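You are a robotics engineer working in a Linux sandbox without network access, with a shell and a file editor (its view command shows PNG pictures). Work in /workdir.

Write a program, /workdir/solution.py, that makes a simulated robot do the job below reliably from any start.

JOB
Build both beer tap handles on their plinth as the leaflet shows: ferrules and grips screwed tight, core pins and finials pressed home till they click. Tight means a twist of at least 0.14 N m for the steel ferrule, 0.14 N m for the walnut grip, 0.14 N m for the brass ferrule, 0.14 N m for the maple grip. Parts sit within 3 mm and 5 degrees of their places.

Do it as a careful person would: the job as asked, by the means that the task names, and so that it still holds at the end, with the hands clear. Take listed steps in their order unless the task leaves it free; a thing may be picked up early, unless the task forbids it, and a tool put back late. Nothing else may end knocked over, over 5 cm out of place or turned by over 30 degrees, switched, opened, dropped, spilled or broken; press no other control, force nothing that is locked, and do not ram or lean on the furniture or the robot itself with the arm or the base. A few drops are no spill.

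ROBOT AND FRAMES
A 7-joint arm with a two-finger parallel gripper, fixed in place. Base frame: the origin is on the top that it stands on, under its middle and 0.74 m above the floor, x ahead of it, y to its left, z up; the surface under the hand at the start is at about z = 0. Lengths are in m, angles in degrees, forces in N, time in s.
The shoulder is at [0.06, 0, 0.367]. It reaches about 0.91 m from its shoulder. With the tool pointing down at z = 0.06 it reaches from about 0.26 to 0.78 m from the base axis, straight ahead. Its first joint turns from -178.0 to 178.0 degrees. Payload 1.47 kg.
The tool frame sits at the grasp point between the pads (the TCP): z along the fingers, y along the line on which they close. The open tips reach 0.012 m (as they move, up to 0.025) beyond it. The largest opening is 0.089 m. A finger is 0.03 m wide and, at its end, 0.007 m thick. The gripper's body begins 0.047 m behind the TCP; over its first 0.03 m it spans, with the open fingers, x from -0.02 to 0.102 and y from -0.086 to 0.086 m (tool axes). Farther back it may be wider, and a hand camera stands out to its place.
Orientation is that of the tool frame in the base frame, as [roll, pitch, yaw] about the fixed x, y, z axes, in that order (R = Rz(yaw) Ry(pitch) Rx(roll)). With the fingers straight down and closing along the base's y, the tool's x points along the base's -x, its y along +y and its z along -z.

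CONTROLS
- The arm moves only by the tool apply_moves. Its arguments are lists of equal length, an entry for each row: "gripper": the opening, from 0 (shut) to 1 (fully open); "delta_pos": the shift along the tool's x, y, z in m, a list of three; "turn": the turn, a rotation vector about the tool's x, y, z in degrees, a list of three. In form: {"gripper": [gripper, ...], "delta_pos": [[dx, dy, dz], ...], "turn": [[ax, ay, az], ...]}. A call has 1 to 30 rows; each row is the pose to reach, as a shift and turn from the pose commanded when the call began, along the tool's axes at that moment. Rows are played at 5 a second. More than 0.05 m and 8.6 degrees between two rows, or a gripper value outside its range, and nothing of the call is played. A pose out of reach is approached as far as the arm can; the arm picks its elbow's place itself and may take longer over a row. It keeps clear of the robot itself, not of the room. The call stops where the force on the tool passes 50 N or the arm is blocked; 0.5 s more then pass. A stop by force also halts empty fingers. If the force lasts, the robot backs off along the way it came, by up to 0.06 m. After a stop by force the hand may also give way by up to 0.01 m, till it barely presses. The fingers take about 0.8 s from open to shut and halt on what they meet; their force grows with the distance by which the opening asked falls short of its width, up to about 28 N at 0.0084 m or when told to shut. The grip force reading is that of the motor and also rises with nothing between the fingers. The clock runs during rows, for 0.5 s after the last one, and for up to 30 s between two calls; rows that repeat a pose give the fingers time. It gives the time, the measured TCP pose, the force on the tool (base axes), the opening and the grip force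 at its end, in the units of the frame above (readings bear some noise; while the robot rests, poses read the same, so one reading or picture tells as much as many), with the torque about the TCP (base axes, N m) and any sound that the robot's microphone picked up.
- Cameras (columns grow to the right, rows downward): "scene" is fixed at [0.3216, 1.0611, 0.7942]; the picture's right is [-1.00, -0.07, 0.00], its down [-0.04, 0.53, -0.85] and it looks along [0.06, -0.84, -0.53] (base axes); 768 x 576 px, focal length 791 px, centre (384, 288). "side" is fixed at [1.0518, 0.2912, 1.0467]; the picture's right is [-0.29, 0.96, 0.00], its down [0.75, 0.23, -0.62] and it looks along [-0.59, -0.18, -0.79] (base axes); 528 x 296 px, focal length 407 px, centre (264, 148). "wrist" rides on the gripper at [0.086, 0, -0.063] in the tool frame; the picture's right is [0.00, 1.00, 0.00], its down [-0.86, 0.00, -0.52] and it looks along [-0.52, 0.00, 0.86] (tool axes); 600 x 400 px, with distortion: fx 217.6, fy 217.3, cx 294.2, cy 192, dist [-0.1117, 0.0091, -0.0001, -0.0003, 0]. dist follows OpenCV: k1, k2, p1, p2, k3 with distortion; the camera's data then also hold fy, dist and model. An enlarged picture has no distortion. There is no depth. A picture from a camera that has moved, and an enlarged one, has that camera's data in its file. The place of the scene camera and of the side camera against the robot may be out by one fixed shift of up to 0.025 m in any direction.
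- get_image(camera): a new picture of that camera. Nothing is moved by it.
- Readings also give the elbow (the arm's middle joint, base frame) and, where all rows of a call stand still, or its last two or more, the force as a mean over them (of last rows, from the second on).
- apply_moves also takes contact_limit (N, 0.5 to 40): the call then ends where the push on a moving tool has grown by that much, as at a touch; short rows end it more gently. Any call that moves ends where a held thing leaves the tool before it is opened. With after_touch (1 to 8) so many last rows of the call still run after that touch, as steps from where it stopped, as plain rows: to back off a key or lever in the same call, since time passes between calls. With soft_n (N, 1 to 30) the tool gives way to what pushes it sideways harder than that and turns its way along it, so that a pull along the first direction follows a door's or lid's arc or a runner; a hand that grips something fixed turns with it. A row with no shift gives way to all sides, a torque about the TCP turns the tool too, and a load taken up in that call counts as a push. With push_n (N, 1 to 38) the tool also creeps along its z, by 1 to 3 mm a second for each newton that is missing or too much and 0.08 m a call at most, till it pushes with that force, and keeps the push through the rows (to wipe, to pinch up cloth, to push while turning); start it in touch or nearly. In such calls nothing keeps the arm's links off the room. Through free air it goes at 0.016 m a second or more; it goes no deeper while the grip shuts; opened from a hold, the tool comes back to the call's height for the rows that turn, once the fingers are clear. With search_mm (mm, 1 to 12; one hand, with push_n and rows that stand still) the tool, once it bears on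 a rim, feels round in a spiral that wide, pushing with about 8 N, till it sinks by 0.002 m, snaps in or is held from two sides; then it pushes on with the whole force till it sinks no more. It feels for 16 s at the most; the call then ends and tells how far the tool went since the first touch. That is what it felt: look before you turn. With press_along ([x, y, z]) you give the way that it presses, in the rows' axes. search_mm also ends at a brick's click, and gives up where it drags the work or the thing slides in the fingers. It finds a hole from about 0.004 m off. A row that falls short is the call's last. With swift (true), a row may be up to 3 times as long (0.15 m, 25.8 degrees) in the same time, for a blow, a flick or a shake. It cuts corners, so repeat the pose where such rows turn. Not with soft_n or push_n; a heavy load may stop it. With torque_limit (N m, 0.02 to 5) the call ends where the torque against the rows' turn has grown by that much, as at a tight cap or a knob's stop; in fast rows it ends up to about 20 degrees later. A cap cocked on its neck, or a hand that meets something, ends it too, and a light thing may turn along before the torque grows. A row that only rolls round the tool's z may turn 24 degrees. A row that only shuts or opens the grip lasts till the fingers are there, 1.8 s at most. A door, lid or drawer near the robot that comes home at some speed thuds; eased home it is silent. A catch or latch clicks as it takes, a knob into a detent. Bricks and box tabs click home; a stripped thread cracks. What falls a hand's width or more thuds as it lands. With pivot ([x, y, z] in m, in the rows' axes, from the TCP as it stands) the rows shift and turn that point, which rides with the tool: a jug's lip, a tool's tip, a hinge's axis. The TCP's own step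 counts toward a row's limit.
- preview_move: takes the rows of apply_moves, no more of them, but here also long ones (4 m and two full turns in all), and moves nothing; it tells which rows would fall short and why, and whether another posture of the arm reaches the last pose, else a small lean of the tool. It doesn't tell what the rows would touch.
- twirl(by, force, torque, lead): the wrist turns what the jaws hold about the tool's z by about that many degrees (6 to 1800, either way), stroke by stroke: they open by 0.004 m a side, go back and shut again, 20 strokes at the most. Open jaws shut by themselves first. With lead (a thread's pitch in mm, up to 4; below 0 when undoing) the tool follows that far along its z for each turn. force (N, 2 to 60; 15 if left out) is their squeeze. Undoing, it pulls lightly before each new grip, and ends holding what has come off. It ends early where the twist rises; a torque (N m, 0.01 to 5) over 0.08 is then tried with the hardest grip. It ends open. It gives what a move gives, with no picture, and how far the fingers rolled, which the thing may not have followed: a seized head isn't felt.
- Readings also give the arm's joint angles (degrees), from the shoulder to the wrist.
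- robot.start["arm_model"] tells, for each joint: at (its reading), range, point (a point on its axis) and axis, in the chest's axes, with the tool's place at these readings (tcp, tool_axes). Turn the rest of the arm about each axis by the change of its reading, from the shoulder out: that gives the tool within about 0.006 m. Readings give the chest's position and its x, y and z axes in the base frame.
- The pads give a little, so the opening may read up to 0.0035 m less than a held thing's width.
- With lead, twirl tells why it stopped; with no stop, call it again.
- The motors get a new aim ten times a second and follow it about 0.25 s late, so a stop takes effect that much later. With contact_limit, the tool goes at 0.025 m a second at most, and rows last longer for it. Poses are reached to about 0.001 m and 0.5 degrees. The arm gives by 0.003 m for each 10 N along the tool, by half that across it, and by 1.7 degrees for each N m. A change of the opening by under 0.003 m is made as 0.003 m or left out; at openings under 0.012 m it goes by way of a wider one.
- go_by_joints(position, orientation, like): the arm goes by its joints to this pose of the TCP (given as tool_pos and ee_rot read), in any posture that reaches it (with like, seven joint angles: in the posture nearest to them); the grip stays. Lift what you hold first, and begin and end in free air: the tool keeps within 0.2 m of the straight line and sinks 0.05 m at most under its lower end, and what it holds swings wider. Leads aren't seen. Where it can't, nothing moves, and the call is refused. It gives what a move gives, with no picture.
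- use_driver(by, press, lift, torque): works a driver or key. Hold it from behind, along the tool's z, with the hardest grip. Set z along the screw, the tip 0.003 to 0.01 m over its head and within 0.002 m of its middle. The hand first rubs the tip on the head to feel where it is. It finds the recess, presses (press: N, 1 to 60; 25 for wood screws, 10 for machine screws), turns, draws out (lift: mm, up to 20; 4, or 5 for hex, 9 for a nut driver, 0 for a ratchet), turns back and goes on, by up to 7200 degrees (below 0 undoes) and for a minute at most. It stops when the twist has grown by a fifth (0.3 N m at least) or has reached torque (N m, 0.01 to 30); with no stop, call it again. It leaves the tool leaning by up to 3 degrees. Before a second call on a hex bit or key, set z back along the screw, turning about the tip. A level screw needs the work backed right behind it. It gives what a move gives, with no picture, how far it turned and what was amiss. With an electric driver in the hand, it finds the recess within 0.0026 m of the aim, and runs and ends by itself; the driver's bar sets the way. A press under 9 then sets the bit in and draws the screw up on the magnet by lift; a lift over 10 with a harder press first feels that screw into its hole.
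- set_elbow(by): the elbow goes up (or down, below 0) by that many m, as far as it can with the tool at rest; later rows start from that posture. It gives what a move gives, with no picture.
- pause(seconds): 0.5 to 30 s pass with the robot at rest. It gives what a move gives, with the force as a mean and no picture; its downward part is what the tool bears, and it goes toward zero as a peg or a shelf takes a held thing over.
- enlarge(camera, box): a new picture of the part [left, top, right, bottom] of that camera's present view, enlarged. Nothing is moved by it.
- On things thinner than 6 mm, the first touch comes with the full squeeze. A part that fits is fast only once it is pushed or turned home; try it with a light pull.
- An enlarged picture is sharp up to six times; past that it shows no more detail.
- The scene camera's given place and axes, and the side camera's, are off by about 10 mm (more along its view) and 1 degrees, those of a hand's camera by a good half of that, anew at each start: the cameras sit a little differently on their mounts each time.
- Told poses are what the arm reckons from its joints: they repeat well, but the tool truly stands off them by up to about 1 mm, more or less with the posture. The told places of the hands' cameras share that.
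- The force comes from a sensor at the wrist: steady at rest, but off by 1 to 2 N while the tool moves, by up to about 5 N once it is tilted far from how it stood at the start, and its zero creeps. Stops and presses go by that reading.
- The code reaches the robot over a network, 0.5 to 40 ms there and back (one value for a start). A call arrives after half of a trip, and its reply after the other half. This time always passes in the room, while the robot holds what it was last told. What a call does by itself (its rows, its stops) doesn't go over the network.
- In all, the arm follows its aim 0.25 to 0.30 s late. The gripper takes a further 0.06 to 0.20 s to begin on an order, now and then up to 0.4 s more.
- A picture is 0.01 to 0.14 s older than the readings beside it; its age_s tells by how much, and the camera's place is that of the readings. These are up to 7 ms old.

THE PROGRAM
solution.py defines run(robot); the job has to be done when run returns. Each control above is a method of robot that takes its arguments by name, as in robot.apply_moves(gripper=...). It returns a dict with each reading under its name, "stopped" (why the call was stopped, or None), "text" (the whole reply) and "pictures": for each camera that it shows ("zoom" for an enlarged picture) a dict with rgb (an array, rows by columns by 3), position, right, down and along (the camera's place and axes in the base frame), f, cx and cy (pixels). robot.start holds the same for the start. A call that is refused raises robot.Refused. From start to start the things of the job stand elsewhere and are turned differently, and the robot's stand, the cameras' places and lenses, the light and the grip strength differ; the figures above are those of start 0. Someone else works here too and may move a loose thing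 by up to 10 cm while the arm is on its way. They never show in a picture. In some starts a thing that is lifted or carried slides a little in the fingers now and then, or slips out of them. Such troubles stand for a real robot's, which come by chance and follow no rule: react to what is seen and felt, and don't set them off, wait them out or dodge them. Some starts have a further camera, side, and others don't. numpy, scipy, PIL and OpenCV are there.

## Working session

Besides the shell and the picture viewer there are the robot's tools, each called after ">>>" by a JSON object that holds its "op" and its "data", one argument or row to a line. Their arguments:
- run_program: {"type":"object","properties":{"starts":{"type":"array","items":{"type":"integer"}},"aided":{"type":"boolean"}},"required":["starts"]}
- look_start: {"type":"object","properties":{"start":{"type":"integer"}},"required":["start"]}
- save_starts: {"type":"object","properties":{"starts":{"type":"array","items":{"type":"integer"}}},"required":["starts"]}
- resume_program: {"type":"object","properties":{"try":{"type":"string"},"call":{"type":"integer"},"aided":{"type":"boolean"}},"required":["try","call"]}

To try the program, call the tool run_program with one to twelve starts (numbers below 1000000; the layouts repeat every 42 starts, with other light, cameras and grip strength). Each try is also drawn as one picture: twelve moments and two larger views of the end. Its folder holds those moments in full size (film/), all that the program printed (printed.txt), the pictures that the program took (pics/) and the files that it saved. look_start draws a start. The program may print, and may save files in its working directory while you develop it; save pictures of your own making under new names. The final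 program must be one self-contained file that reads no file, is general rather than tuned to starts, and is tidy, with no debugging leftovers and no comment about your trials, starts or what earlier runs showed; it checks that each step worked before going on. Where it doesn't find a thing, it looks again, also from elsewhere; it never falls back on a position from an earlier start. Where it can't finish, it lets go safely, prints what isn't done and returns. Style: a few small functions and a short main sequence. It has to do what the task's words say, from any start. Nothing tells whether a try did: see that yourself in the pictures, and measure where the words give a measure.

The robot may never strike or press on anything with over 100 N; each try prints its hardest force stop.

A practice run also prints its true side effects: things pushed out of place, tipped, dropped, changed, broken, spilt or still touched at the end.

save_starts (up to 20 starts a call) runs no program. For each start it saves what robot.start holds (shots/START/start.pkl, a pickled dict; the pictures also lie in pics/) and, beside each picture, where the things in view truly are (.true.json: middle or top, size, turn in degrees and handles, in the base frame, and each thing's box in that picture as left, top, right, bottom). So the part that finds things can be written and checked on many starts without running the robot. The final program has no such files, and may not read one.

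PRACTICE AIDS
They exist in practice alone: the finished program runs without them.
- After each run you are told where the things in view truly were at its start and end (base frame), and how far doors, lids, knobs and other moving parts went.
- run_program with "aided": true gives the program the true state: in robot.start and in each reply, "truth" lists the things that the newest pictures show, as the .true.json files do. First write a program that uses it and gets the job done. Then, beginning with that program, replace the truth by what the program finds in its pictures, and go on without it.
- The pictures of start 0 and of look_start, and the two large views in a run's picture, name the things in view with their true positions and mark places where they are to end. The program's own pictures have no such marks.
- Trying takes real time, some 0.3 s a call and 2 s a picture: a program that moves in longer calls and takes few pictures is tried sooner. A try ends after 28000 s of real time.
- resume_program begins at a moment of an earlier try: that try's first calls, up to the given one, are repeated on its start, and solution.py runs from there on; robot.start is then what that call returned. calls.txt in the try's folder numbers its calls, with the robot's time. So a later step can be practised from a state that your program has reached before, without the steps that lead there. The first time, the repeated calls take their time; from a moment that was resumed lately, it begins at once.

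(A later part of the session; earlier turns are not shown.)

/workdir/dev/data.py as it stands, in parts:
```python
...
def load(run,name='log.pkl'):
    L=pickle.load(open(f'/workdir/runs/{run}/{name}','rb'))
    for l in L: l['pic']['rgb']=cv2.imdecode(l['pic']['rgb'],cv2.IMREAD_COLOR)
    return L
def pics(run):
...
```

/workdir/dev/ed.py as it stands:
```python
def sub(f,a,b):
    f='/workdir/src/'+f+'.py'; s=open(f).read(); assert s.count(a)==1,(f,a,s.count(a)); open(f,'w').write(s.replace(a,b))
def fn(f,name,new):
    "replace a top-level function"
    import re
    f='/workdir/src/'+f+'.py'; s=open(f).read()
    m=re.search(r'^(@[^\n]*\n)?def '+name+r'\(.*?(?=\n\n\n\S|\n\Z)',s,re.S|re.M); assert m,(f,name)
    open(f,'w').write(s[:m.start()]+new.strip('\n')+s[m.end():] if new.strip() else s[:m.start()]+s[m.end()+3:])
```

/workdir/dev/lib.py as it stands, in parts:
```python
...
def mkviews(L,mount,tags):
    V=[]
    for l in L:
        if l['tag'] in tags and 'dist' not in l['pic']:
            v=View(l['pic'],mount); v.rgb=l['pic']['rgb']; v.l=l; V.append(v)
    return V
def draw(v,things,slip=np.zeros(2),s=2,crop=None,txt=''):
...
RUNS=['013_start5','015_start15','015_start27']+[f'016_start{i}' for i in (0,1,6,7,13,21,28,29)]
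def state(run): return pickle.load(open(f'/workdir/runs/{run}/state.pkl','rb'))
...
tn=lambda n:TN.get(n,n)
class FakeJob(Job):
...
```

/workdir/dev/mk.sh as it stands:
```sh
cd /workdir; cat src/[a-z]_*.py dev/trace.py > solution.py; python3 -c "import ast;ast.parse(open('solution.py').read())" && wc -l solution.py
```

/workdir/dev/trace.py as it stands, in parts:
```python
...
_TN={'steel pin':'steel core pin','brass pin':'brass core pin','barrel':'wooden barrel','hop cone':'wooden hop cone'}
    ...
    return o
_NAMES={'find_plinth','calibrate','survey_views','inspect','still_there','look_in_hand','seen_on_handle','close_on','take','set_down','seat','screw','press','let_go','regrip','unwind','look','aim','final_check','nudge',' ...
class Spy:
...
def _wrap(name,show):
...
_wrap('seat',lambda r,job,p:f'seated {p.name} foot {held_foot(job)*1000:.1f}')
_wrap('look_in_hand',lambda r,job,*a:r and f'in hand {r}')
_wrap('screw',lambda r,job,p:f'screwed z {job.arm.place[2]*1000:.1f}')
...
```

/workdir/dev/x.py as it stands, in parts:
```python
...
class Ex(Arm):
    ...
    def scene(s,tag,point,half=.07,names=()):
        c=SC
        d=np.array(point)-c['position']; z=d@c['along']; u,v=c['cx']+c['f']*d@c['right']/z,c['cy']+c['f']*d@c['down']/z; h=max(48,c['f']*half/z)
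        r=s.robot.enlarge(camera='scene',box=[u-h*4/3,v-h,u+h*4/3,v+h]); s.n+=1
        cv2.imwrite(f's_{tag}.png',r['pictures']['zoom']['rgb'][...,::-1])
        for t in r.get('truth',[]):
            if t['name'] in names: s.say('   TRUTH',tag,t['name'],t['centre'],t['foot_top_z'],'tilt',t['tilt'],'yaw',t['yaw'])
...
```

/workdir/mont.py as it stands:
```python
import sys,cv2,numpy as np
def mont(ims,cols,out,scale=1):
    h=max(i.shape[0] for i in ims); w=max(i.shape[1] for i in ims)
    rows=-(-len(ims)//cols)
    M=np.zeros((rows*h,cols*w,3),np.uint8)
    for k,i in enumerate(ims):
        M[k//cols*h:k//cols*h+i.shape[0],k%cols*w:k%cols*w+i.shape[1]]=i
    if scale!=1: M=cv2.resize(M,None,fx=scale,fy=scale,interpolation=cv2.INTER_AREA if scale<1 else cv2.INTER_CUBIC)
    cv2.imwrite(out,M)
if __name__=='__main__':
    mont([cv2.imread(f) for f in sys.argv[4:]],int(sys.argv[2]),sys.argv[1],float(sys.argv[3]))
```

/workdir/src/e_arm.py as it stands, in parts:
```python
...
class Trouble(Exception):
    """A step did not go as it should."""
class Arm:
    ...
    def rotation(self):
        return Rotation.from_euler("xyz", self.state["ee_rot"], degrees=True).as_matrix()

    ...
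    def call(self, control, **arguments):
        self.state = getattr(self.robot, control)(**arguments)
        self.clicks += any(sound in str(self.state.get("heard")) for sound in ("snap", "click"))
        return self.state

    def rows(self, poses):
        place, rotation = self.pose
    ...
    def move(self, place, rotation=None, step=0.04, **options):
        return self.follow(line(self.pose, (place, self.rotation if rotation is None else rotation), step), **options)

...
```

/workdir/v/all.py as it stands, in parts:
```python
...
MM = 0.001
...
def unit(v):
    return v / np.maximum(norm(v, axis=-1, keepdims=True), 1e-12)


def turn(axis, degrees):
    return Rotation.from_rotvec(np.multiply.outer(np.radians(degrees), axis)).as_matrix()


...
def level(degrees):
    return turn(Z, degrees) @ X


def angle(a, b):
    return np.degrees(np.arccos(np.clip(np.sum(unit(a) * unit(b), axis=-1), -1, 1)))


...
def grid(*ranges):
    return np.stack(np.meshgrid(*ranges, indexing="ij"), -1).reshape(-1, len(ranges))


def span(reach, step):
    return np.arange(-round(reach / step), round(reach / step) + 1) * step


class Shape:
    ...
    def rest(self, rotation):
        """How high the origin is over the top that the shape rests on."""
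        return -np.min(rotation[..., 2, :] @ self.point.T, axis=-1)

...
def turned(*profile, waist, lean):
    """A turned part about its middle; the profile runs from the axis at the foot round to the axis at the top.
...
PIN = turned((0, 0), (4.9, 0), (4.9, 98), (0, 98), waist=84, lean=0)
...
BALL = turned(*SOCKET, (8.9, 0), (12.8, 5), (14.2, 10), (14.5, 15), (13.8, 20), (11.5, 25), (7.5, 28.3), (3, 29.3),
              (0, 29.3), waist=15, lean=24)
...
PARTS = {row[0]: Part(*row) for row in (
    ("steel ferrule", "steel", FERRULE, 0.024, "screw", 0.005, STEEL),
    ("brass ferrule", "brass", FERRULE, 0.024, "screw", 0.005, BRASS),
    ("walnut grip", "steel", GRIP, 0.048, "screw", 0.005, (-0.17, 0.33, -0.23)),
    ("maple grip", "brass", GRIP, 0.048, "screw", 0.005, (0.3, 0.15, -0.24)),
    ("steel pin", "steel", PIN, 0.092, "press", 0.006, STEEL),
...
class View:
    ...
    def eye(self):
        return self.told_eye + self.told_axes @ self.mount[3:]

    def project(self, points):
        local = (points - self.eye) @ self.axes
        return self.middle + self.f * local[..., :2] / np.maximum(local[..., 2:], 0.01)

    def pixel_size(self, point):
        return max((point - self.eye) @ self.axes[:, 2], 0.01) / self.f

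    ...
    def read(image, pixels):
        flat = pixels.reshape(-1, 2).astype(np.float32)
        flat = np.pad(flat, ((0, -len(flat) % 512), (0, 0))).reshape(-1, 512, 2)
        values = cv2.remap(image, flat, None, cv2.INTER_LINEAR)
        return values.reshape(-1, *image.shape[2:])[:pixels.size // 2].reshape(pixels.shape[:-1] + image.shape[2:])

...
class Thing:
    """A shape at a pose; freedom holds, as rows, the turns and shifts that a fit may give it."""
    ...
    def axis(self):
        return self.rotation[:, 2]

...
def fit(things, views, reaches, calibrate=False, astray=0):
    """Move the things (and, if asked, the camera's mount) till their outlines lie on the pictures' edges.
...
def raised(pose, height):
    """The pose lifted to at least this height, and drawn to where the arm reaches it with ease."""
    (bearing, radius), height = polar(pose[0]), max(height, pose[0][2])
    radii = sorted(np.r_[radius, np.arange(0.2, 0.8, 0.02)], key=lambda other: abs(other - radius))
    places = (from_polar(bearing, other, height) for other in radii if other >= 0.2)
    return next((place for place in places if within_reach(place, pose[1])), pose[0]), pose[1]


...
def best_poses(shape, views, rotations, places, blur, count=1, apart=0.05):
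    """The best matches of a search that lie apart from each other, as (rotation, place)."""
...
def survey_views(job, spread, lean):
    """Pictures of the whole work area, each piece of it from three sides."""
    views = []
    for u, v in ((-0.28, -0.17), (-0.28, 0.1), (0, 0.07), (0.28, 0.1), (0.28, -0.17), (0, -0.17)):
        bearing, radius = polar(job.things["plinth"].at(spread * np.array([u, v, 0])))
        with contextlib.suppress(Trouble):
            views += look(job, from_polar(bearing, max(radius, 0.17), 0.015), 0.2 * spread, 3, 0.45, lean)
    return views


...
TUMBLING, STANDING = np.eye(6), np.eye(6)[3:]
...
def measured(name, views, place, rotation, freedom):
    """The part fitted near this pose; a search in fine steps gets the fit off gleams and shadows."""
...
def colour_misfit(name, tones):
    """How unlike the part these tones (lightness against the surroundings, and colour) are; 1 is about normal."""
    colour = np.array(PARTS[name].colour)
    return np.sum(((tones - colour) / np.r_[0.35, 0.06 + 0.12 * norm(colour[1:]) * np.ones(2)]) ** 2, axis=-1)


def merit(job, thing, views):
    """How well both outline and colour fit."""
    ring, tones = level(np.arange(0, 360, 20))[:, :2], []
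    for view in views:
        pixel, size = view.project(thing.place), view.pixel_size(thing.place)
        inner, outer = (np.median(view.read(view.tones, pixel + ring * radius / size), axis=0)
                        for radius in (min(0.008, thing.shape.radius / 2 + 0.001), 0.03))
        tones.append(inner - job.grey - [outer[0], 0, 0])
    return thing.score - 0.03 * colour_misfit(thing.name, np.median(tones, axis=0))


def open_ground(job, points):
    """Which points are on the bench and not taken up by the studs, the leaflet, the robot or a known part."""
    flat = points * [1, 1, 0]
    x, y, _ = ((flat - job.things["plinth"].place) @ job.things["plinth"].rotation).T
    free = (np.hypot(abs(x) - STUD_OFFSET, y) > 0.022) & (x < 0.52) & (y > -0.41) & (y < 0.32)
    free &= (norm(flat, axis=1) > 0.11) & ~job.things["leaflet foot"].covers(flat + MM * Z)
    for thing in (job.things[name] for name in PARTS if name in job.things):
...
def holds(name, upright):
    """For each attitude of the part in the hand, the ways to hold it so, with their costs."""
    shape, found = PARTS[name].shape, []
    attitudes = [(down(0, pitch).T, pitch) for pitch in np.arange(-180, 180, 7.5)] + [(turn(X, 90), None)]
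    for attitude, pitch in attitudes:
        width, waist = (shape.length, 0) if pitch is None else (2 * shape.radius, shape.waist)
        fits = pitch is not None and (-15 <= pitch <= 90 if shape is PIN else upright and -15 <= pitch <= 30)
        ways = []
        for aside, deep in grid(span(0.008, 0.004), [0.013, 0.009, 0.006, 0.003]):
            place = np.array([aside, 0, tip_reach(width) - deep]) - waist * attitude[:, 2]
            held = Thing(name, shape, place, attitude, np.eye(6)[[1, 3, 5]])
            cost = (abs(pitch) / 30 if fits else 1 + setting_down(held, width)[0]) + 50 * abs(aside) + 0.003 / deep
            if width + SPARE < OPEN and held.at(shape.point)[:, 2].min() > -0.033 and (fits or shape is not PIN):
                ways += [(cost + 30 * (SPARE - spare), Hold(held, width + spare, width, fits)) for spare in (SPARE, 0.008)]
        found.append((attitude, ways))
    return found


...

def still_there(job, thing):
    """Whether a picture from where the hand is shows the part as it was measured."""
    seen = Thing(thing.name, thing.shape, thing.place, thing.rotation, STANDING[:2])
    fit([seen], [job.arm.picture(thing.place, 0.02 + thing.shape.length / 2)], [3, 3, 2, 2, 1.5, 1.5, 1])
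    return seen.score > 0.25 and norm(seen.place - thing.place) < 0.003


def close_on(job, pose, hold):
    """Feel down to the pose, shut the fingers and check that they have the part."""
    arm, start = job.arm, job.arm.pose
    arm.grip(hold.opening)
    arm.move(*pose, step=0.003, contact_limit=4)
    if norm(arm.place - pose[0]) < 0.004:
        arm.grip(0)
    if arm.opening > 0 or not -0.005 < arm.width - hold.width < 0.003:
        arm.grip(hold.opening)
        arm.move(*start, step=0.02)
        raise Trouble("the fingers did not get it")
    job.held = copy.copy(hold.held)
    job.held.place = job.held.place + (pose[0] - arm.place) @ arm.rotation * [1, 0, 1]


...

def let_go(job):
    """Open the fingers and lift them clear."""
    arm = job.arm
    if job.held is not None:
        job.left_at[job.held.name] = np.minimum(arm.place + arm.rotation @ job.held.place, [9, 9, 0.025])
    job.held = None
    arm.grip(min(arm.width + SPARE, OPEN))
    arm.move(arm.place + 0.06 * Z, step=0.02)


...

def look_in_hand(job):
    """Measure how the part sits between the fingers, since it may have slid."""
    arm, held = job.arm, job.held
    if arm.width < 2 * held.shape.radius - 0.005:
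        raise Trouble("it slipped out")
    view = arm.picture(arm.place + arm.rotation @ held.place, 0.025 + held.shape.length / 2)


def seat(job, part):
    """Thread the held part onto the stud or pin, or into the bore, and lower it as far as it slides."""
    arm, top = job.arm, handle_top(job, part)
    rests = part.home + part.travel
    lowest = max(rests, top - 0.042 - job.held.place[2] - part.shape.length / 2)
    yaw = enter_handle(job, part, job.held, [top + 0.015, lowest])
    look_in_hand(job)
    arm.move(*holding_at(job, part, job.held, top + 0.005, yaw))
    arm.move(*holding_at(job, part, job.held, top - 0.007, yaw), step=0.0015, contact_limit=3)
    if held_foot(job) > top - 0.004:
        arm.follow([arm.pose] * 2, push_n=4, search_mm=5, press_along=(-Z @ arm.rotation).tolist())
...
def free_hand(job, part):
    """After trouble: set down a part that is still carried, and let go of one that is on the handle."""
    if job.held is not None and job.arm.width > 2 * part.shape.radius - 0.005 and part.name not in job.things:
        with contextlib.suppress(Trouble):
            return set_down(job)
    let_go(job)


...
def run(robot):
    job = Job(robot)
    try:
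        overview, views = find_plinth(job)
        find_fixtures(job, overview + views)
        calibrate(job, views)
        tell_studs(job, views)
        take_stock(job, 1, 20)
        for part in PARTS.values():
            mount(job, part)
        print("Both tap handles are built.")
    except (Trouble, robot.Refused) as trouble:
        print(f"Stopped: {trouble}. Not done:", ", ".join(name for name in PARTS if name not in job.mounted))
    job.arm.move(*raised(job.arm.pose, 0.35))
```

```bash
cd /workdir && cat dev/data.py; python3 - <<'EOF'
import sys; sys.path.insert(0,'dev')
from lib import *
import collections
for r in RUNS[:5]+['017_start9','017_start0']:
    L=pics(r); print(r,collections.Counter(l['tag'] for l in L), os.listdir('runs/'+r))
print(L[-1].keys(), L[-1]['truth'][0])
EOF
```

```text
import pickle,cv2,numpy as np,glob
def load(run,name='log.pkl'):
    L=pickle.load(open(f'/workdir/runs/{run}/{name}','rb'))
    for l in L: l['pic']['rgb']=cv2.imdecode(l['pic']['rgb'],cv2.IMREAD_COLOR)
    return L
def pics(run):
    L=[]
    with open(f'/workdir/runs/{run}/pics.pkl','rb') as f:
        while True:
            try: l=pickle.load(f)
            except EOFError: break
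            l['pic']['rgb']=cv2.imdecode(l['pic']['rgb'],cv2.IMREAD_COLOR); L.append(l)
    return L
013_start5 Counter({'survey': 18, 'plinth': 5, 'calib': 3, 'maple grip': 2, 'brass core pin': 2, 'wooden hop cone': 2, 'blue collar': 2, 'black collar': 2, 'brass ferrule': 2, 'steel ferrule': 2, 'red collar': 2, 'steel core pin': 2, 'white collar': 2, 'walnut grip': 2, 'steel finial': 2, 'brass finial': 2, 'wooden barrel': 2}) ['state.pkl', 'log.txt', 'film', 'scene.pkl', 'calls.txt', 'solution.py', 'pics.pkl', 'printed.txt', 'ref.pkl', 'pics', 'film.png']
015_start15 Counter({'survey': 18, 'plinth': 5, 'calib': 3, 'brass ferrule': 2, 'brass core pin': 2, 'brass finial': 2, 'black collar': 2, 'wooden hop cone': 2, 'wooden barrel': 2, 'white collar': 2, 'maple grip': 2, 'walnut grip': 2, 'steel ferrule': 2, 'steel core pin': 2, 'blue collar': 2, 'steel finial': 2, 'red collar': 2}) ['state.pkl', 'log.txt', 'film', 'scene.pkl', 'calls.txt', 'solution.py', 'pics.pkl', 'printed.txt', 'ref.pkl', 'pics', 'film.png']
015_start27 Counter({'survey': 18, 'plinth': 5, 'calib': 3, 'wooden barrel': 2, 'walnut grip': 2, 'brass core pin': 2, 'black collar': 2, 'brass finial': 2, 'maple grip': 2, 'brass ferrule': 2, 'blue collar': 2, 'wooden hop cone': 2, 'white collar': 2, 'steel ferrule': 2, 'steel finial': 2, 'steel core pin': 2, 'red collar': 2}) ['state.pkl', 'log.txt', 'film', 'scene.pkl', 'calls.txt', 'solution.py', 'pics.pkl', 'printed.txt', 'ref.pkl', 'pics', 'film.png']
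016_start0 Counter({'survey': 18, 'plinth': 5, 'calib': 3, 'brass finial': 2, 'black collar': 2, 'maple grip': 2, 'brass core pin': 2, 'brass ferrule': 2, 'blue collar': 2, 'wooden barrel': 2, 'wooden hop cone': 2, 'steel core pin': 2, 'walnut grip': 2, 'steel finial': 2, 'steel ferrule': 2, 'white collar': 2, 'red collar': 2}) ['state.pkl', 'log.txt', 'film', 'scene.pkl', 'calls.txt', 'solution.py', 'pics.pkl', 'printed.txt', 'ref.pkl', 'pics', 'film.png']
016_start1 Counter({'survey': 18, 'plinth': 5, 'calib': 3, 'brass ferrule': 2, 'brass core pin': 2, 'black collar': 2, 'blue collar': 2, 'maple grip': 2, 'brass finial': 2, 'walnut grip': 2, 'steel core pin': 2, 'wooden hop cone': 2, 'wooden barrel': 2, 'steel finial': 2, 'steel ferrule': 2, 'red collar': 2, 'white collar': 2}) ['state.pkl', 'log.txt', 'film', 'scene.pkl', 'calls.txt', 'solution.py', 'pics.pkl', 'printed.txt', 'ref.pkl', 'pics', 'film.png']
017_start9 Counter({'take/inspect': 141, 'take/survey_views': 108, 'inspect': 66, 'seen_on_handle': 33, 'survey_views': 18, 'take/still_there': 14, 'find_plinth': 5, 'seat/look_in_hand': 4, 'calibrate': 3}) ['log.txt', 'film', 'calls.txt', 'solution.py', 'events.txt', 'pics.pkl', 'printed.txt', 'pics', 'film.png']
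017_start0 Counter({'take/inspect': 108, 'take/survey_views': 90, 'inspect': 66, 'seen_on_handle': 30, 'survey_views': 18, 'take/still_there': 9, 'find_plinth': 5, 'seat/look_in_hand': 4, 'calibrate': 3}) ['log.txt', 'film', 'calls.txt', 'solution.py', 'events.txt', 'pics.pkl', 'printed.txt', 'pics', 'film.png']
dict_keys(['tag', 'n', 'pic', 'state', 'truth', 'mount', 'things', 'held', 'mounted', 'grey', 'studs']) {'name': 'red collar', 'centre': [0.396, 0.242, 0.006], 'size': [0.036, 0.036, 0.012], 'yaw': 134.0, 'tilt': 0, 'foot_top_z': [0.0, 0.012]}
```

```bash
cd /workdir && sed -n 1,40p dev/h1.py | head -30; cat > dev/m1.py <<'EOF'
from lib import *
ims=[]
UP=turned((0,0),(4.9,0),(4.9,72),(0,72),waist=0,lean=0)
for r in RUNS:
    L=pics(r); st=state(r) ; sc=pickle.load(open(f'runs/{r}/scene.pkl','rb'))
    if r==RUNS[0]: print(type(st),st.keys() if hasattr(st,'keys') else len(st),type(sc), sc.keys() if hasattr(sc,'keys') else '')
    mount=st['mount'].copy()
    for n in('steel pin','brass pin'):
        V=mkviews(L,mount,[tn(n)]); T=[t for t in V[0].l['truth'] if t['name']==tn(n)][0]
        t=measured(n,V,np.array(T['centre']),np.eye(3),STANDING)
        tones=[[np.median(v.read(v.tones,v.project(t.place+z*Z+.0035*np.outer(np.linspace(-1,1,9),unit(np.cross(Z,v.eye-t.place))))),axis=0) for z in(-.01,.01,.03,.043)] for v in V]
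        top=np.median([np.median(v.read(v.tones,v.project(t.place+.049*Z+.0025*level(np.arange(0,360,30)))),axis=0) for v in V],axis=0)
        print(r,n,round(t.score,2),np.round((t.place-T['centre'])*1000,1),np.round(np.mean(tones,axis=0)[:,1:].ravel(),2),'top',top[1:].round(2))
        ims.append(cv2.resize(draw(V[0],[t],crop=.06,s=1,txt=r[4:]+n[:5]),(220,220)))
while len(ims)%6: ims.append(ims[0]*0)
cv2.imwrite('v/a.png',np.vstack([np.hstack(ims[i:i+6]) for i in range(0,len(ims),6)]))
EOF
python3 dev/m1.py
```

```text
from lib import *
from multiprocessing import Pool
def desc(r):
    h=r.choice; p,R=r.poses[1]; lean,roll=lean_and_roll(p,R)
    c,t,z=setting_down(h.held,h.width)
    return f'cost {r.cost:.2f} fits {int(h.fits)} pitch {pitch_of(h.held):.0f} w {h.width*1000:.0f}+{(h.opening-h.width)*1000:.0f} tilt {np.degrees(np.arcsin(R[2,0])):.0f} side {np.degrees(np.arcsin(R[2,1])):.0f} roll {roll:.0f} place {np.round(h.held.place*1000)}'+('' if h.fits else f' down: c {c:.2f} t {t} z {z*1000:.0f}')
def one(run):
    job=FakeJob(pickle.load(open(f'runs/{run}/scene.pkl','rb'))); out=[]
    for n in PARTS:
        t0=time.process_time(); t=job.things[n]; r=next(grasps(job,t),None)
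        if r is None or r.cost>1.0: out.append(f'{run[4:]:8} {n:14} tilt {angle(t.axis,Z):3.0f} r {polar(t.place)[1]:.2f} {time.process_time()-t0:.1f}s '+(desc(r) if r else 'NONE'))
        del job.things[n]
    return '\n'.join(out)
if __name__=='__main__':
    for o in Pool(2).imap(one,sys.argv[1:] or RUNS): print(o,flush=True)
<class 'dict'> dict_keys(['mount', 'truth', 'things']) <class 'dict'> dict_keys(['stand', 'plinth', 'steel rack', 'brass rack', 'leaflet', 'leaflet foot', 'steel ferrule', 'brass ferrule', 'walnut grip', 'maple grip', 'red collar', 'black collar', 'barrel', 'hop cone', 'white collar', 'blue collar', 'steel finial', 'brass finial', 'steel pin', 'brass pin'])
013_start5 steel pin 0.58 [ 0.6  0.8 -1.4] [ 0.18 -0.26  0.14 -0.19  0.11 -0.14  0.01 -0.  ] top [-0.01  0.02]
013_start5 brass pin 0.5 [ 1.1 -0.2 -1. ] [ 0.36 -0.87  0.32 -0.8   0.29 -0.79  0.25 -0.89] top [ 0.23 -0.88]
015_start15 steel pin 0.5 [ 0.7 -0.9 -1.4] [ 0.21 -0.28  0.15 -0.22  0.13 -0.18  0.04 -0.04] top [ 0.04 -0.04]
015_start15 brass pin 0.45 [ 0.5 -0.7 -2.3] [ 0.42 -0.91  0.36 -0.85  0.34 -0.82  0.28 -0.91] top [ 0.27 -0.95]
015_start27 steel pin 0.55 [-0.9 -2.1 -0.8] [ 0.21 -0.25  0.15 -0.17  0.13 -0.15  0.05 -0.03] top [ 0.04 -0.02]
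015_start27 brass pin 0.47 [-0.5 -2.1 -1.8] [ 0.43 -0.92  0.39 -0.9   0.38 -0.89  0.27 -0.84] top [ 0.3  -0.96]
016_start0 steel pin 0.53 [ 1.2 -2.3 -0.5] [ 0.16 -0.18  0.1  -0.12  0.08 -0.1   0.02  0.  ] top [0.01 0.01]
016_start0 brass pin 0.44 [ 0.2 -2.2 -0.9] [ 0.39 -0.86  0.34 -0.82  0.33 -0.79  0.26 -0.89] top [ 0.24 -0.88]
016_start1 steel pin 0.5 [-0.4  0.2 -1.1] [ 0.19 -0.23  0.15 -0.17  0.12 -0.15  0.04 -0.03] top [ 0.03 -0.02]
016_start1 brass pin 0.53 [ 0.5  0.5 -1.1] [ 0.41 -0.91  0.37 -0.83  0.35 -0.83  0.27 -0.81] top [ 0.25 -0.92]
016_start6 steel pin 0.41 [-1.3 -0.3 -2. ] [ 0.18 -0.25  0.13 -0.19  0.11 -0.18  0.02 -0.05] top [ 0.02 -0.05]
016_start6 brass pin 0.41 [-0.8  0.7 -2.2] [ 0.4  -0.86  0.35 -0.81  0.33 -0.78  0.21 -0.79] top [ 0.24 -0.93]
016_start7 steel pin 0.55 [ 0.9  0.9 -0.5] [ 0.14 -0.18  0.09 -0.11  0.07 -0.08  0.    0.01] top [-0.    0.03]
016_start7 brass pin 0.47 [ 0.5 -0.8  0.1] [ 0.33 -0.67  0.32 -0.68  0.28 -0.88  0.24 -0.83] top [ 0.24 -0.92]
016_start13 steel pin 0.45 [ 0.8 -0.8 -1. ] [ 0.25 -0.36  0.2  -0.3   0.18 -0.27  0.06 -0.11] top [ 0.04 -0.1 ]
016_start13 brass pin 0.37 [ 0.1  0.1 -2.1] [ 0.42 -0.97  0.36 -0.97  0.33 -1.    0.27 -0.96] top [ 0.27 -1.02]
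016_start21 steel pin 0.54 [1.2 0.6 0.7] [ 0.19 -0.25  0.15 -0.19  0.13 -0.16  0.03 -0.02] top [ 0.04 -0.03]
016_start21 brass pin 0.56 [ 0.8  2.9 -3.7] [ 0.42 -0.85  0.37 -0.82  0.35 -0.84  0.28 -0.89] top [ 0.28 -0.95]
016_start28 steel pin 0.47 [-1.8  1.  -1.3] [ 0.18 -0.25  0.12 -0.17  0.08 -0.13  0.02 -0.03] top [ 0.01 -0.01]
016_start28 brass pin 0.49 [-1.3  1.1 -2.4] [ 0.37 -0.84  0.32 -0.79  0.29 -0.78  0.24 -0.83] top [ 0.12 -0.49]
016_start29 steel pin 0.55 [-0.7 -0.2 -0.8] [ 0.22 -0.22  0.17 -0.17  0.14 -0.13  0.04 -0.01] top [ 0.03 -0.01]
016_start29 brass pin 0.52 [-0.9 -0.9 -1.6] [ 0.44 -0.98  0.39 -0.85  0.36 -0.83  0.3  -0.94] top [ 0.3  -0.95]
```

View /workdir/v/a.png

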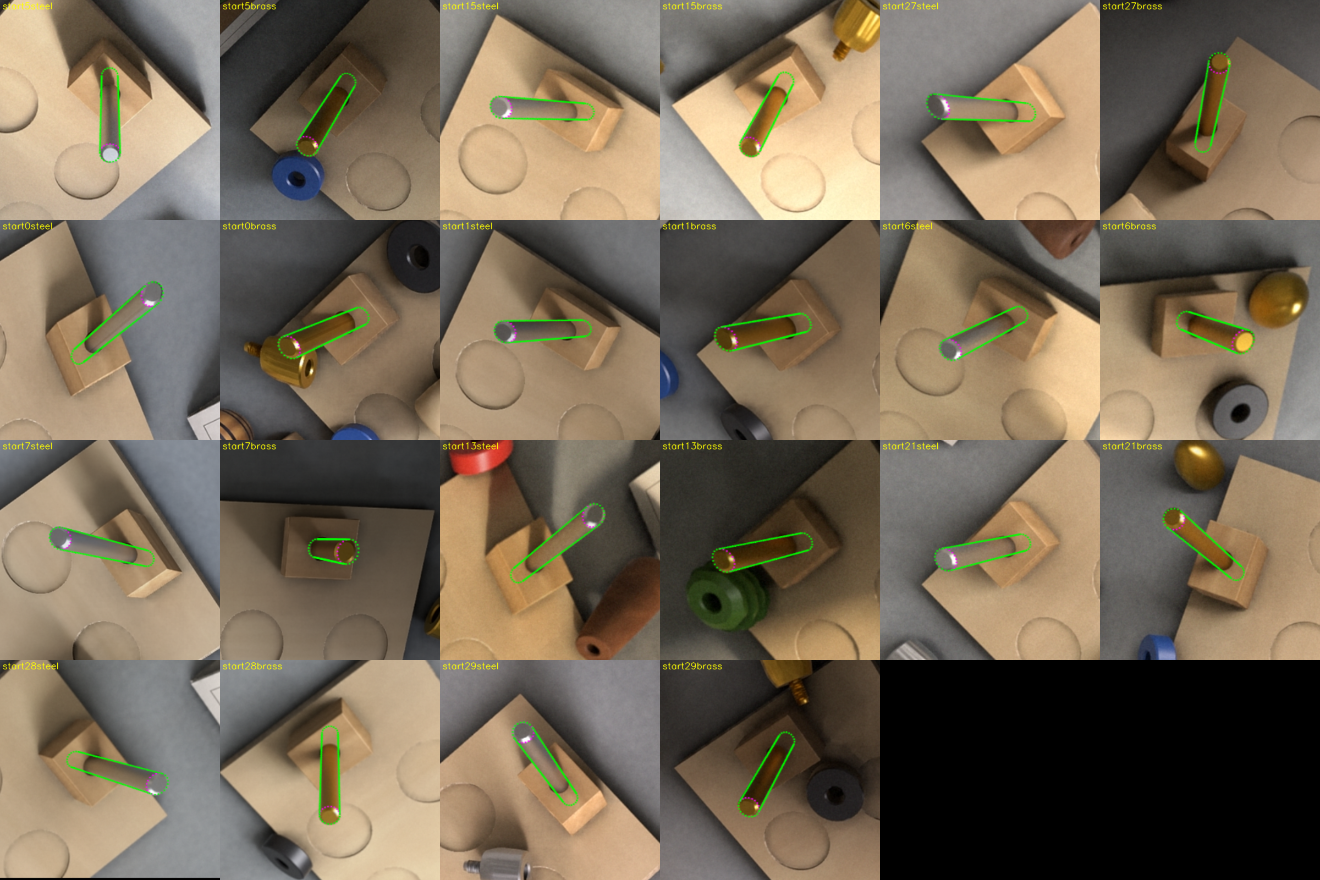

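```bash
cd /workdir && cat > dev/m2.py <<'EOF'
from lib import *
ims=[]
for r in sys.argv[1:]:
    for l in pics(r):
        if 'look_in_hand' in l['tag']:
            v=mkviews([l],l['mount'].copy(),[l['tag']])[0]
            n,p,R=l['held']; P=np.array(l['state']['tool_pos']); Q=Rotation.from_euler('xyz',l['state']['ee_rot'],degrees=True).as_matrix()
            t=Thing(n,PARTS[n].shape,P+Q@p,Q@R,np.array([np.r_[Q[:,1],0,0,0],np.r_[0,0,0,Q[:,0]],np.r_[0,0,0,Q[:,2]]]))
            fit([t],[v],[3,3,2,2,1.5,1.5,1,1])
            T=[u for u in l['truth'] if u['name']==tn(n)]
            print(r,l['n'],n,round(t.score,2),'moved',np.round((t.place-P-Q@p)@Q*1000,1),'tilt',round(angle(t.axis,Q@R[:,2]),1),'true',T and (np.round((T[0]['centre']-P-Q@p)@Q*1000,1),T[0]['tilt']))
            ims.append(cv2.resize(draw(v,[t],s=1,txt=n),(450,300)))
while len(ims)%4: ims.append(ims[0]*0)
cv2.imwrite('v/a.png',np.vstack([np.hstack(ims[i:i+4]) for i in range(0,len(ims),4)]))
EOF
python3 dev/m2.py 017_start9 017_start0
```

```text
017_start9 315 steel ferrule 0.77 moved [-0.   0.  -0.9] tilt 1.4 true (array([-0.7, -0.2,  0.1]), 0)
017_start9 477 brass ferrule 0.7 moved [-0.1  0.  -0.7] tilt 0.5 true (array([ 0.5,  0.1, -0.4]), 0)
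017_start9 560 walnut grip 0.79 moved [-0.4 -0.   0.7] tilt 0.1 true (array([0.6, 0.5, 1.2]), 0)
017_start9 621 maple grip 0.41 moved [-3.2  0.   2. ] tilt 3.1 true (array([-0.6,  0.2, -2.5]), 1)
017_start0 322 steel ferrule 0.71 moved [ 1.6 -0.  -1. ] tilt 0.8 true (array([-0.8, -1.1,  0.6]), 0)
017_start0 382 brass ferrule 0.75 moved [ 0.6 -0.  -0.5] tilt 0.8 true (array([-1.3, -1.3,  0.5]), 0)
017_start0 441 walnut grip 0.82 moved [0.6 0.  0.2] tilt 0.5 true (array([ 0.1, -0.7,  0.7]), 0)
017_start0 516 maple grip 0.73 moved [ 0.5 -0.   0.8] tilt 0.8 true (array([ 0. , -0.9,  1.1]), 1)
```

View /workdir/v/a.png

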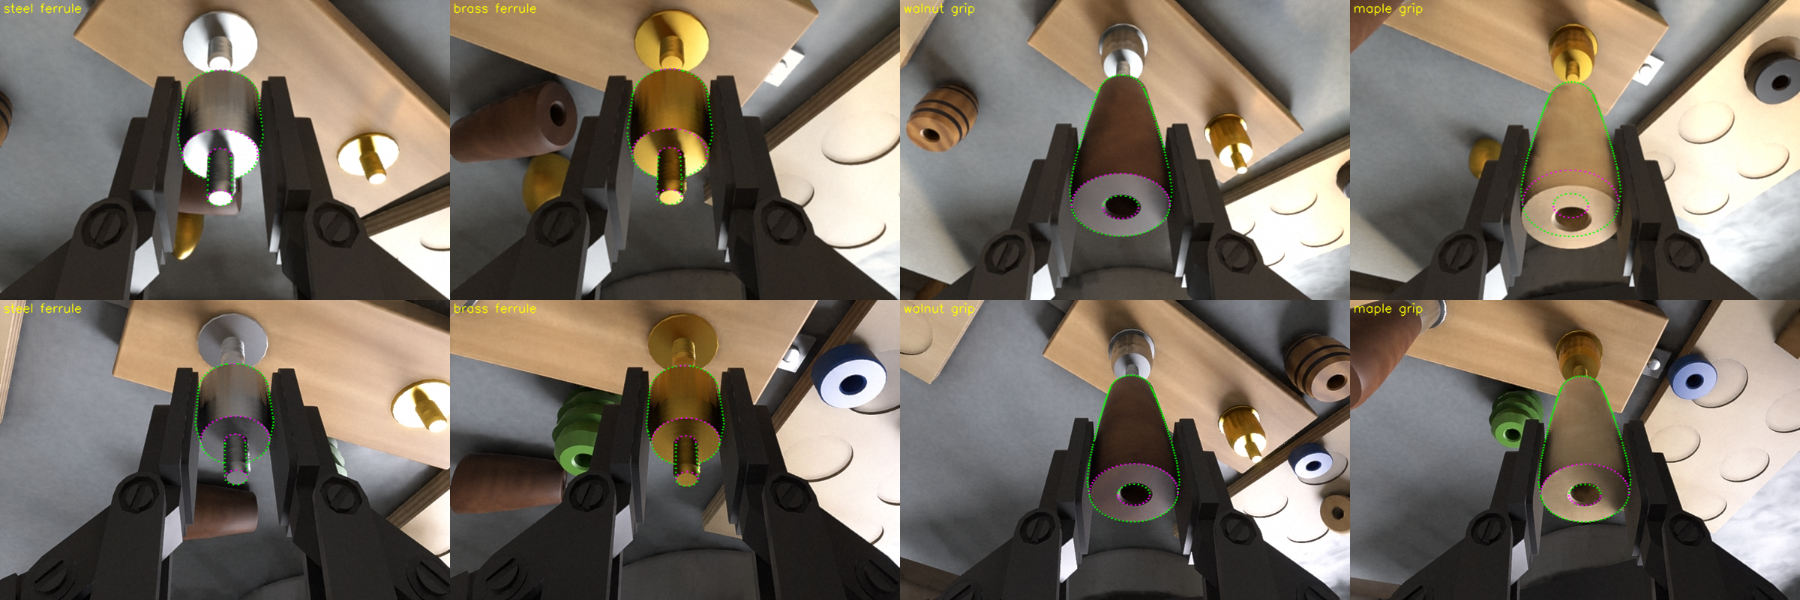

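```bash
cd /workdir && cat > v/e4.py <<'EOF'
import sys; sys.path.insert(0,'dev')
from ed import *
sub('e_arm','''for sound in ("snap", "click"))
''','''for sound in ("snap", "click"))
        if any(word in str(self.state["stopped"]) for word in ("passed its limit", "blocked")):
            raise Trouble("the arm met something")
''')
fn('i_parts','merit','''
def merit(job, thing, views):
    """How well both outline and colour fit.

    A standing pin has its foot hidden and mirrors the wood in all but its top; any straight edge is like a lying one.
    """
    ring, tones = level(np.arange(0, 360, 20))[:, :2], []
    spot, allowance = thing.place, 0
    if thing.shape is PIN:
        spot, allowance = (spot + 0.047 * Z, 0.15) if angle(thing.axis, Z) < 10 else (spot, -0.15)
    for view in views:
        pixel, size = view.project(spot), view.pixel_size(spot)
        inner, outer = (np.median(view.read(view.tones, pixel + ring * radius / size), axis=0)
                        for radius in (min(0.008, thing.shape.radius / 2 + 0.001), 0.03))
        tones.append(inner - job.grey - [outer[0], 0, 0])
    return thing.score + allowance - 0.03 * colour_misfit(thing.name, np.median(tones, axis=0))
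''')
fn('l_build','look_in_hand','')
sub('k_grasp','''def let_go(job):''','''def look_in_hand(job):
    """Measure how the part sits between the fingers, since it may have slid."""
    held, (place, rotation) = job.held, job.arm.pose
    if not holding(job):
        raise Trouble("it slipped out")
    middle, attitude = place + rotation @ held.place, rotation @ held.rotation
    views = [job.arm.picture(middle, 0.025 + held.shape.length / 2)]
    places = middle - held.shape.rest(attitude) * Z + grid(span(0.012, MM), [0], span(0.012, MM)) @ rotation.T
    turns = turn(rotation[:, 1], span(0 if held.shape is BALL else 21, 3)) @ attitude
    freedom = np.kron(np.eye(2), rotation.T)[[3, 5] if held.shape is BALL else [1, 3, 5]]
    seen = Thing(held.name, held.shape, *best_poses(held.shape, views, turns, places, 0.6 * MM)[0][::-1], freedom)
    fit([seen], views, [1.5, 1.5, 1, 1, 0.7, 0.7])
    if seen.score > 0.45 and (norm(seen.place - middle) > 0.002 or angle(seen.axis, attitude[:, 2]) > 3):
        held.place, held.rotation = (seen.place - place) @ rotation, rotation.T @ seen.rotation
    return seen


def let_go(job):''')
sub('k_grasp','''def still_there(job, thing):''','''def holding(job):
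    return job.held is not None and job.arm.width > job.held.width - 0.005


def still_there(job, thing):''')
sub('k_grasp','''    job.held = copy.copy(hold.held)
''','''    job.held = copy.copy(hold.held)
    job.held.width = arm.width
''')
sub('k_grasp','held = Thing(name, shape, place, attitude, np.eye(6)[[1, 3, 5]])','held = Thing(name, shape, place, attitude)')
sub('l_build','if job.held is not None and job.arm.width > 2 * part.shape.radius - 0.005 and part.name not in job.things:','if holding(job) and part.name not in job.things:')
sub('l_build','''    job.arm.move(*raised(job.arm.pose, 0.35))''','''    with contextlib.suppress(Trouble):
        job.arm.move(*raised(job.arm.pose, 0.35))''')
EOF
python3 v/e4.py; cat > dev/m2.py <<'EOF'
from lib import *
ims=[]
class A:
    def picture(s,*a): return s.v
class J: arm=A()
for r in sys.argv[1:]:
    for l in pics(r):
        if 'look_in_hand' in l['tag']:
            v=J.arm.v=mkviews([l],l['mount'].copy(),[l['tag']])[0]
            n,p,R=l['held']; P=np.array(l['state']['tool_pos']); Q=Rotation.from_euler('xyz',l['state']['ee_rot'],degrees=True).as_matrix()
            J.arm.pose=P,Q; J.held=Thing(n,PARTS[n].shape,p,R); J.held.width=J.arm.width=0.02
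            t0=time.time(); t=look_in_hand(J)
            T=[u for u in l['truth'] or [] if u['name']==tn(n)]
            print(r,l['n'],n,round(t.score,2),'moved',np.round((t.place-P-Q@p)@Q*1000,1),'tilt',round(angle(t.axis,Q@R[:,2]),1),'true',T and (np.round((T[0]['centre']-P-Q@p)@Q*1000,1),T[0]['tilt']),round(time.time()-t0,2))
            ims.append(cv2.resize(draw(v,[t],s=1,txt=f"{n} {l['n']}"),(330,220)))
while len(ims)%5: ims.append(ims[0]*0)
cv2.imwrite('v/a.png',np.vstack([np.hstack(ims[i:i+5]) for i in range(0,len(ims),5)]))
EOF
python3 dev/m2.py 017_start9 017_start0; cat > dev/m1.py <<'EOF'
from lib import *
for r in RUNS:
    L=pics(r); st=state(r); job=FakeJob(pickle.load(open(f'runs/{r}/scene.pkl','rb')))
    mount=st['mount'].copy(); o=[]
    for n in('steel pin','brass pin'):
        V=mkviews(L,mount,[tn(n)]); T=[t for t in V[0].l['truth'] if t['name']==tn(n)][0]
        for m in('steel pin','brass pin'):
            t=measured(m,V,np.array(T['centre']),np.eye(3),STANDING); o.append(round(merit(job,t,V),2))
    print(r,np.array(o))
EOF
python3 dev/m1.py
```

```text
017_start9 315 steel ferrule 0.78 moved [-0.1 -0.  -0.9] tilt 1.4 true (array([-0.7, -0.2,  0.1]), 0) 0.05
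017_start9 477 brass ferrule 0.71 moved [-0.1 -0.  -0.7] tilt 0.5 true (array([ 0.5,  0.1, -0.4]), 0) 0.05
017_start9 560 walnut grip 0.79 moved [-0.4  0.   0.7] tilt 0.1 true (array([0.6, 0.5, 1.2]), 0) 0.05
017_start9 621 maple grip 0.79 moved [-1.5  0.  -3.1] tilt 0.6 true (array([-0.6,  0.2, -2.5]), 1) 0.05
017_start0 322 steel ferrule 0.72 moved [ 1.5 -0.  -0.9] tilt 0.8 true (array([-0.8, -1.1,  0.6]), 0) 0.05
017_start0 382 brass ferrule 0.75 moved [ 0.6  0.  -0.5] tilt 0.9 true (array([-1.3, -1.3,  0.5]), 0) 0.05
017_start0 441 walnut grip 0.83 moved [0.5 0.  0.3] tilt 0.5 true (array([ 0.1, -0.7,  0.7]), 0) 0.05
017_start0 516 maple grip 0.73 moved [ 0.5 -0.   0.7] tilt 0.8 true (array([ 0. , -0.9,  1.1]), 1) 0.05
013_start5 [ 0.7  -0.14 -5.72  0.62]
015_start15 [ 0.63 -0.12 -6.79  0.59]
015_start27 [ 0.69 -0.09 -7.29  0.6 ]
016_start0 [ 0.67 -0.18 -5.93  0.58]
016_start1 [ 0.64 -0.16 -6.57  0.66]
016_start6 [ 0.55 -0.21 -6.37  0.54]
016_start7 [ 0.68 -0.21 -6.22  0.61]
016_start13 [ 0.52 -0.08 -7.68  0.45]
016_start21 [ 0.67 -0.13 -6.24  0.7 ]
016_start28 [ 0.62 -0.22 -1.9   0.53]
016_start29 [ 0.69 -0.13 -6.85  0.64]
```

```bash
cd /workdir && python3 - <<'EOF'
s=open('dev/trace.py').read()
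s=s.replace("""_wrap('look_in_hand',lambda r,job,*a:r and f'in hand {r}')""","""def _inhand(r,job):
    p,R=job.arm.pose; u=_TRUTH.get(_TN.get(r.name,r.name)); b=_HELD[0]
    return f'in hand {r.name} sc {r.score:.2f} moved {np.round(((r.place-p)@R-b[0])*1000,1)} turned {angle(r.axis@R,b[1]):.1f}'+(f" true {np.round(((u['centre']-p)@R-b[0])*1000,1)} tt {u['tilt']}" if u else '')
_HELD=[0]; _lih=look_in_hand
def look_in_hand(job): _HELD[0]=job.held.place,job.held.axis; return _lih(job)
_wrap('look_in_hand',_inhand)""")
s=s.replace("'unwind',","")
open('dev/trace.py','w').write(s)
EOF
sh dev/mk.sh
```

```text
1532 solution.py
```

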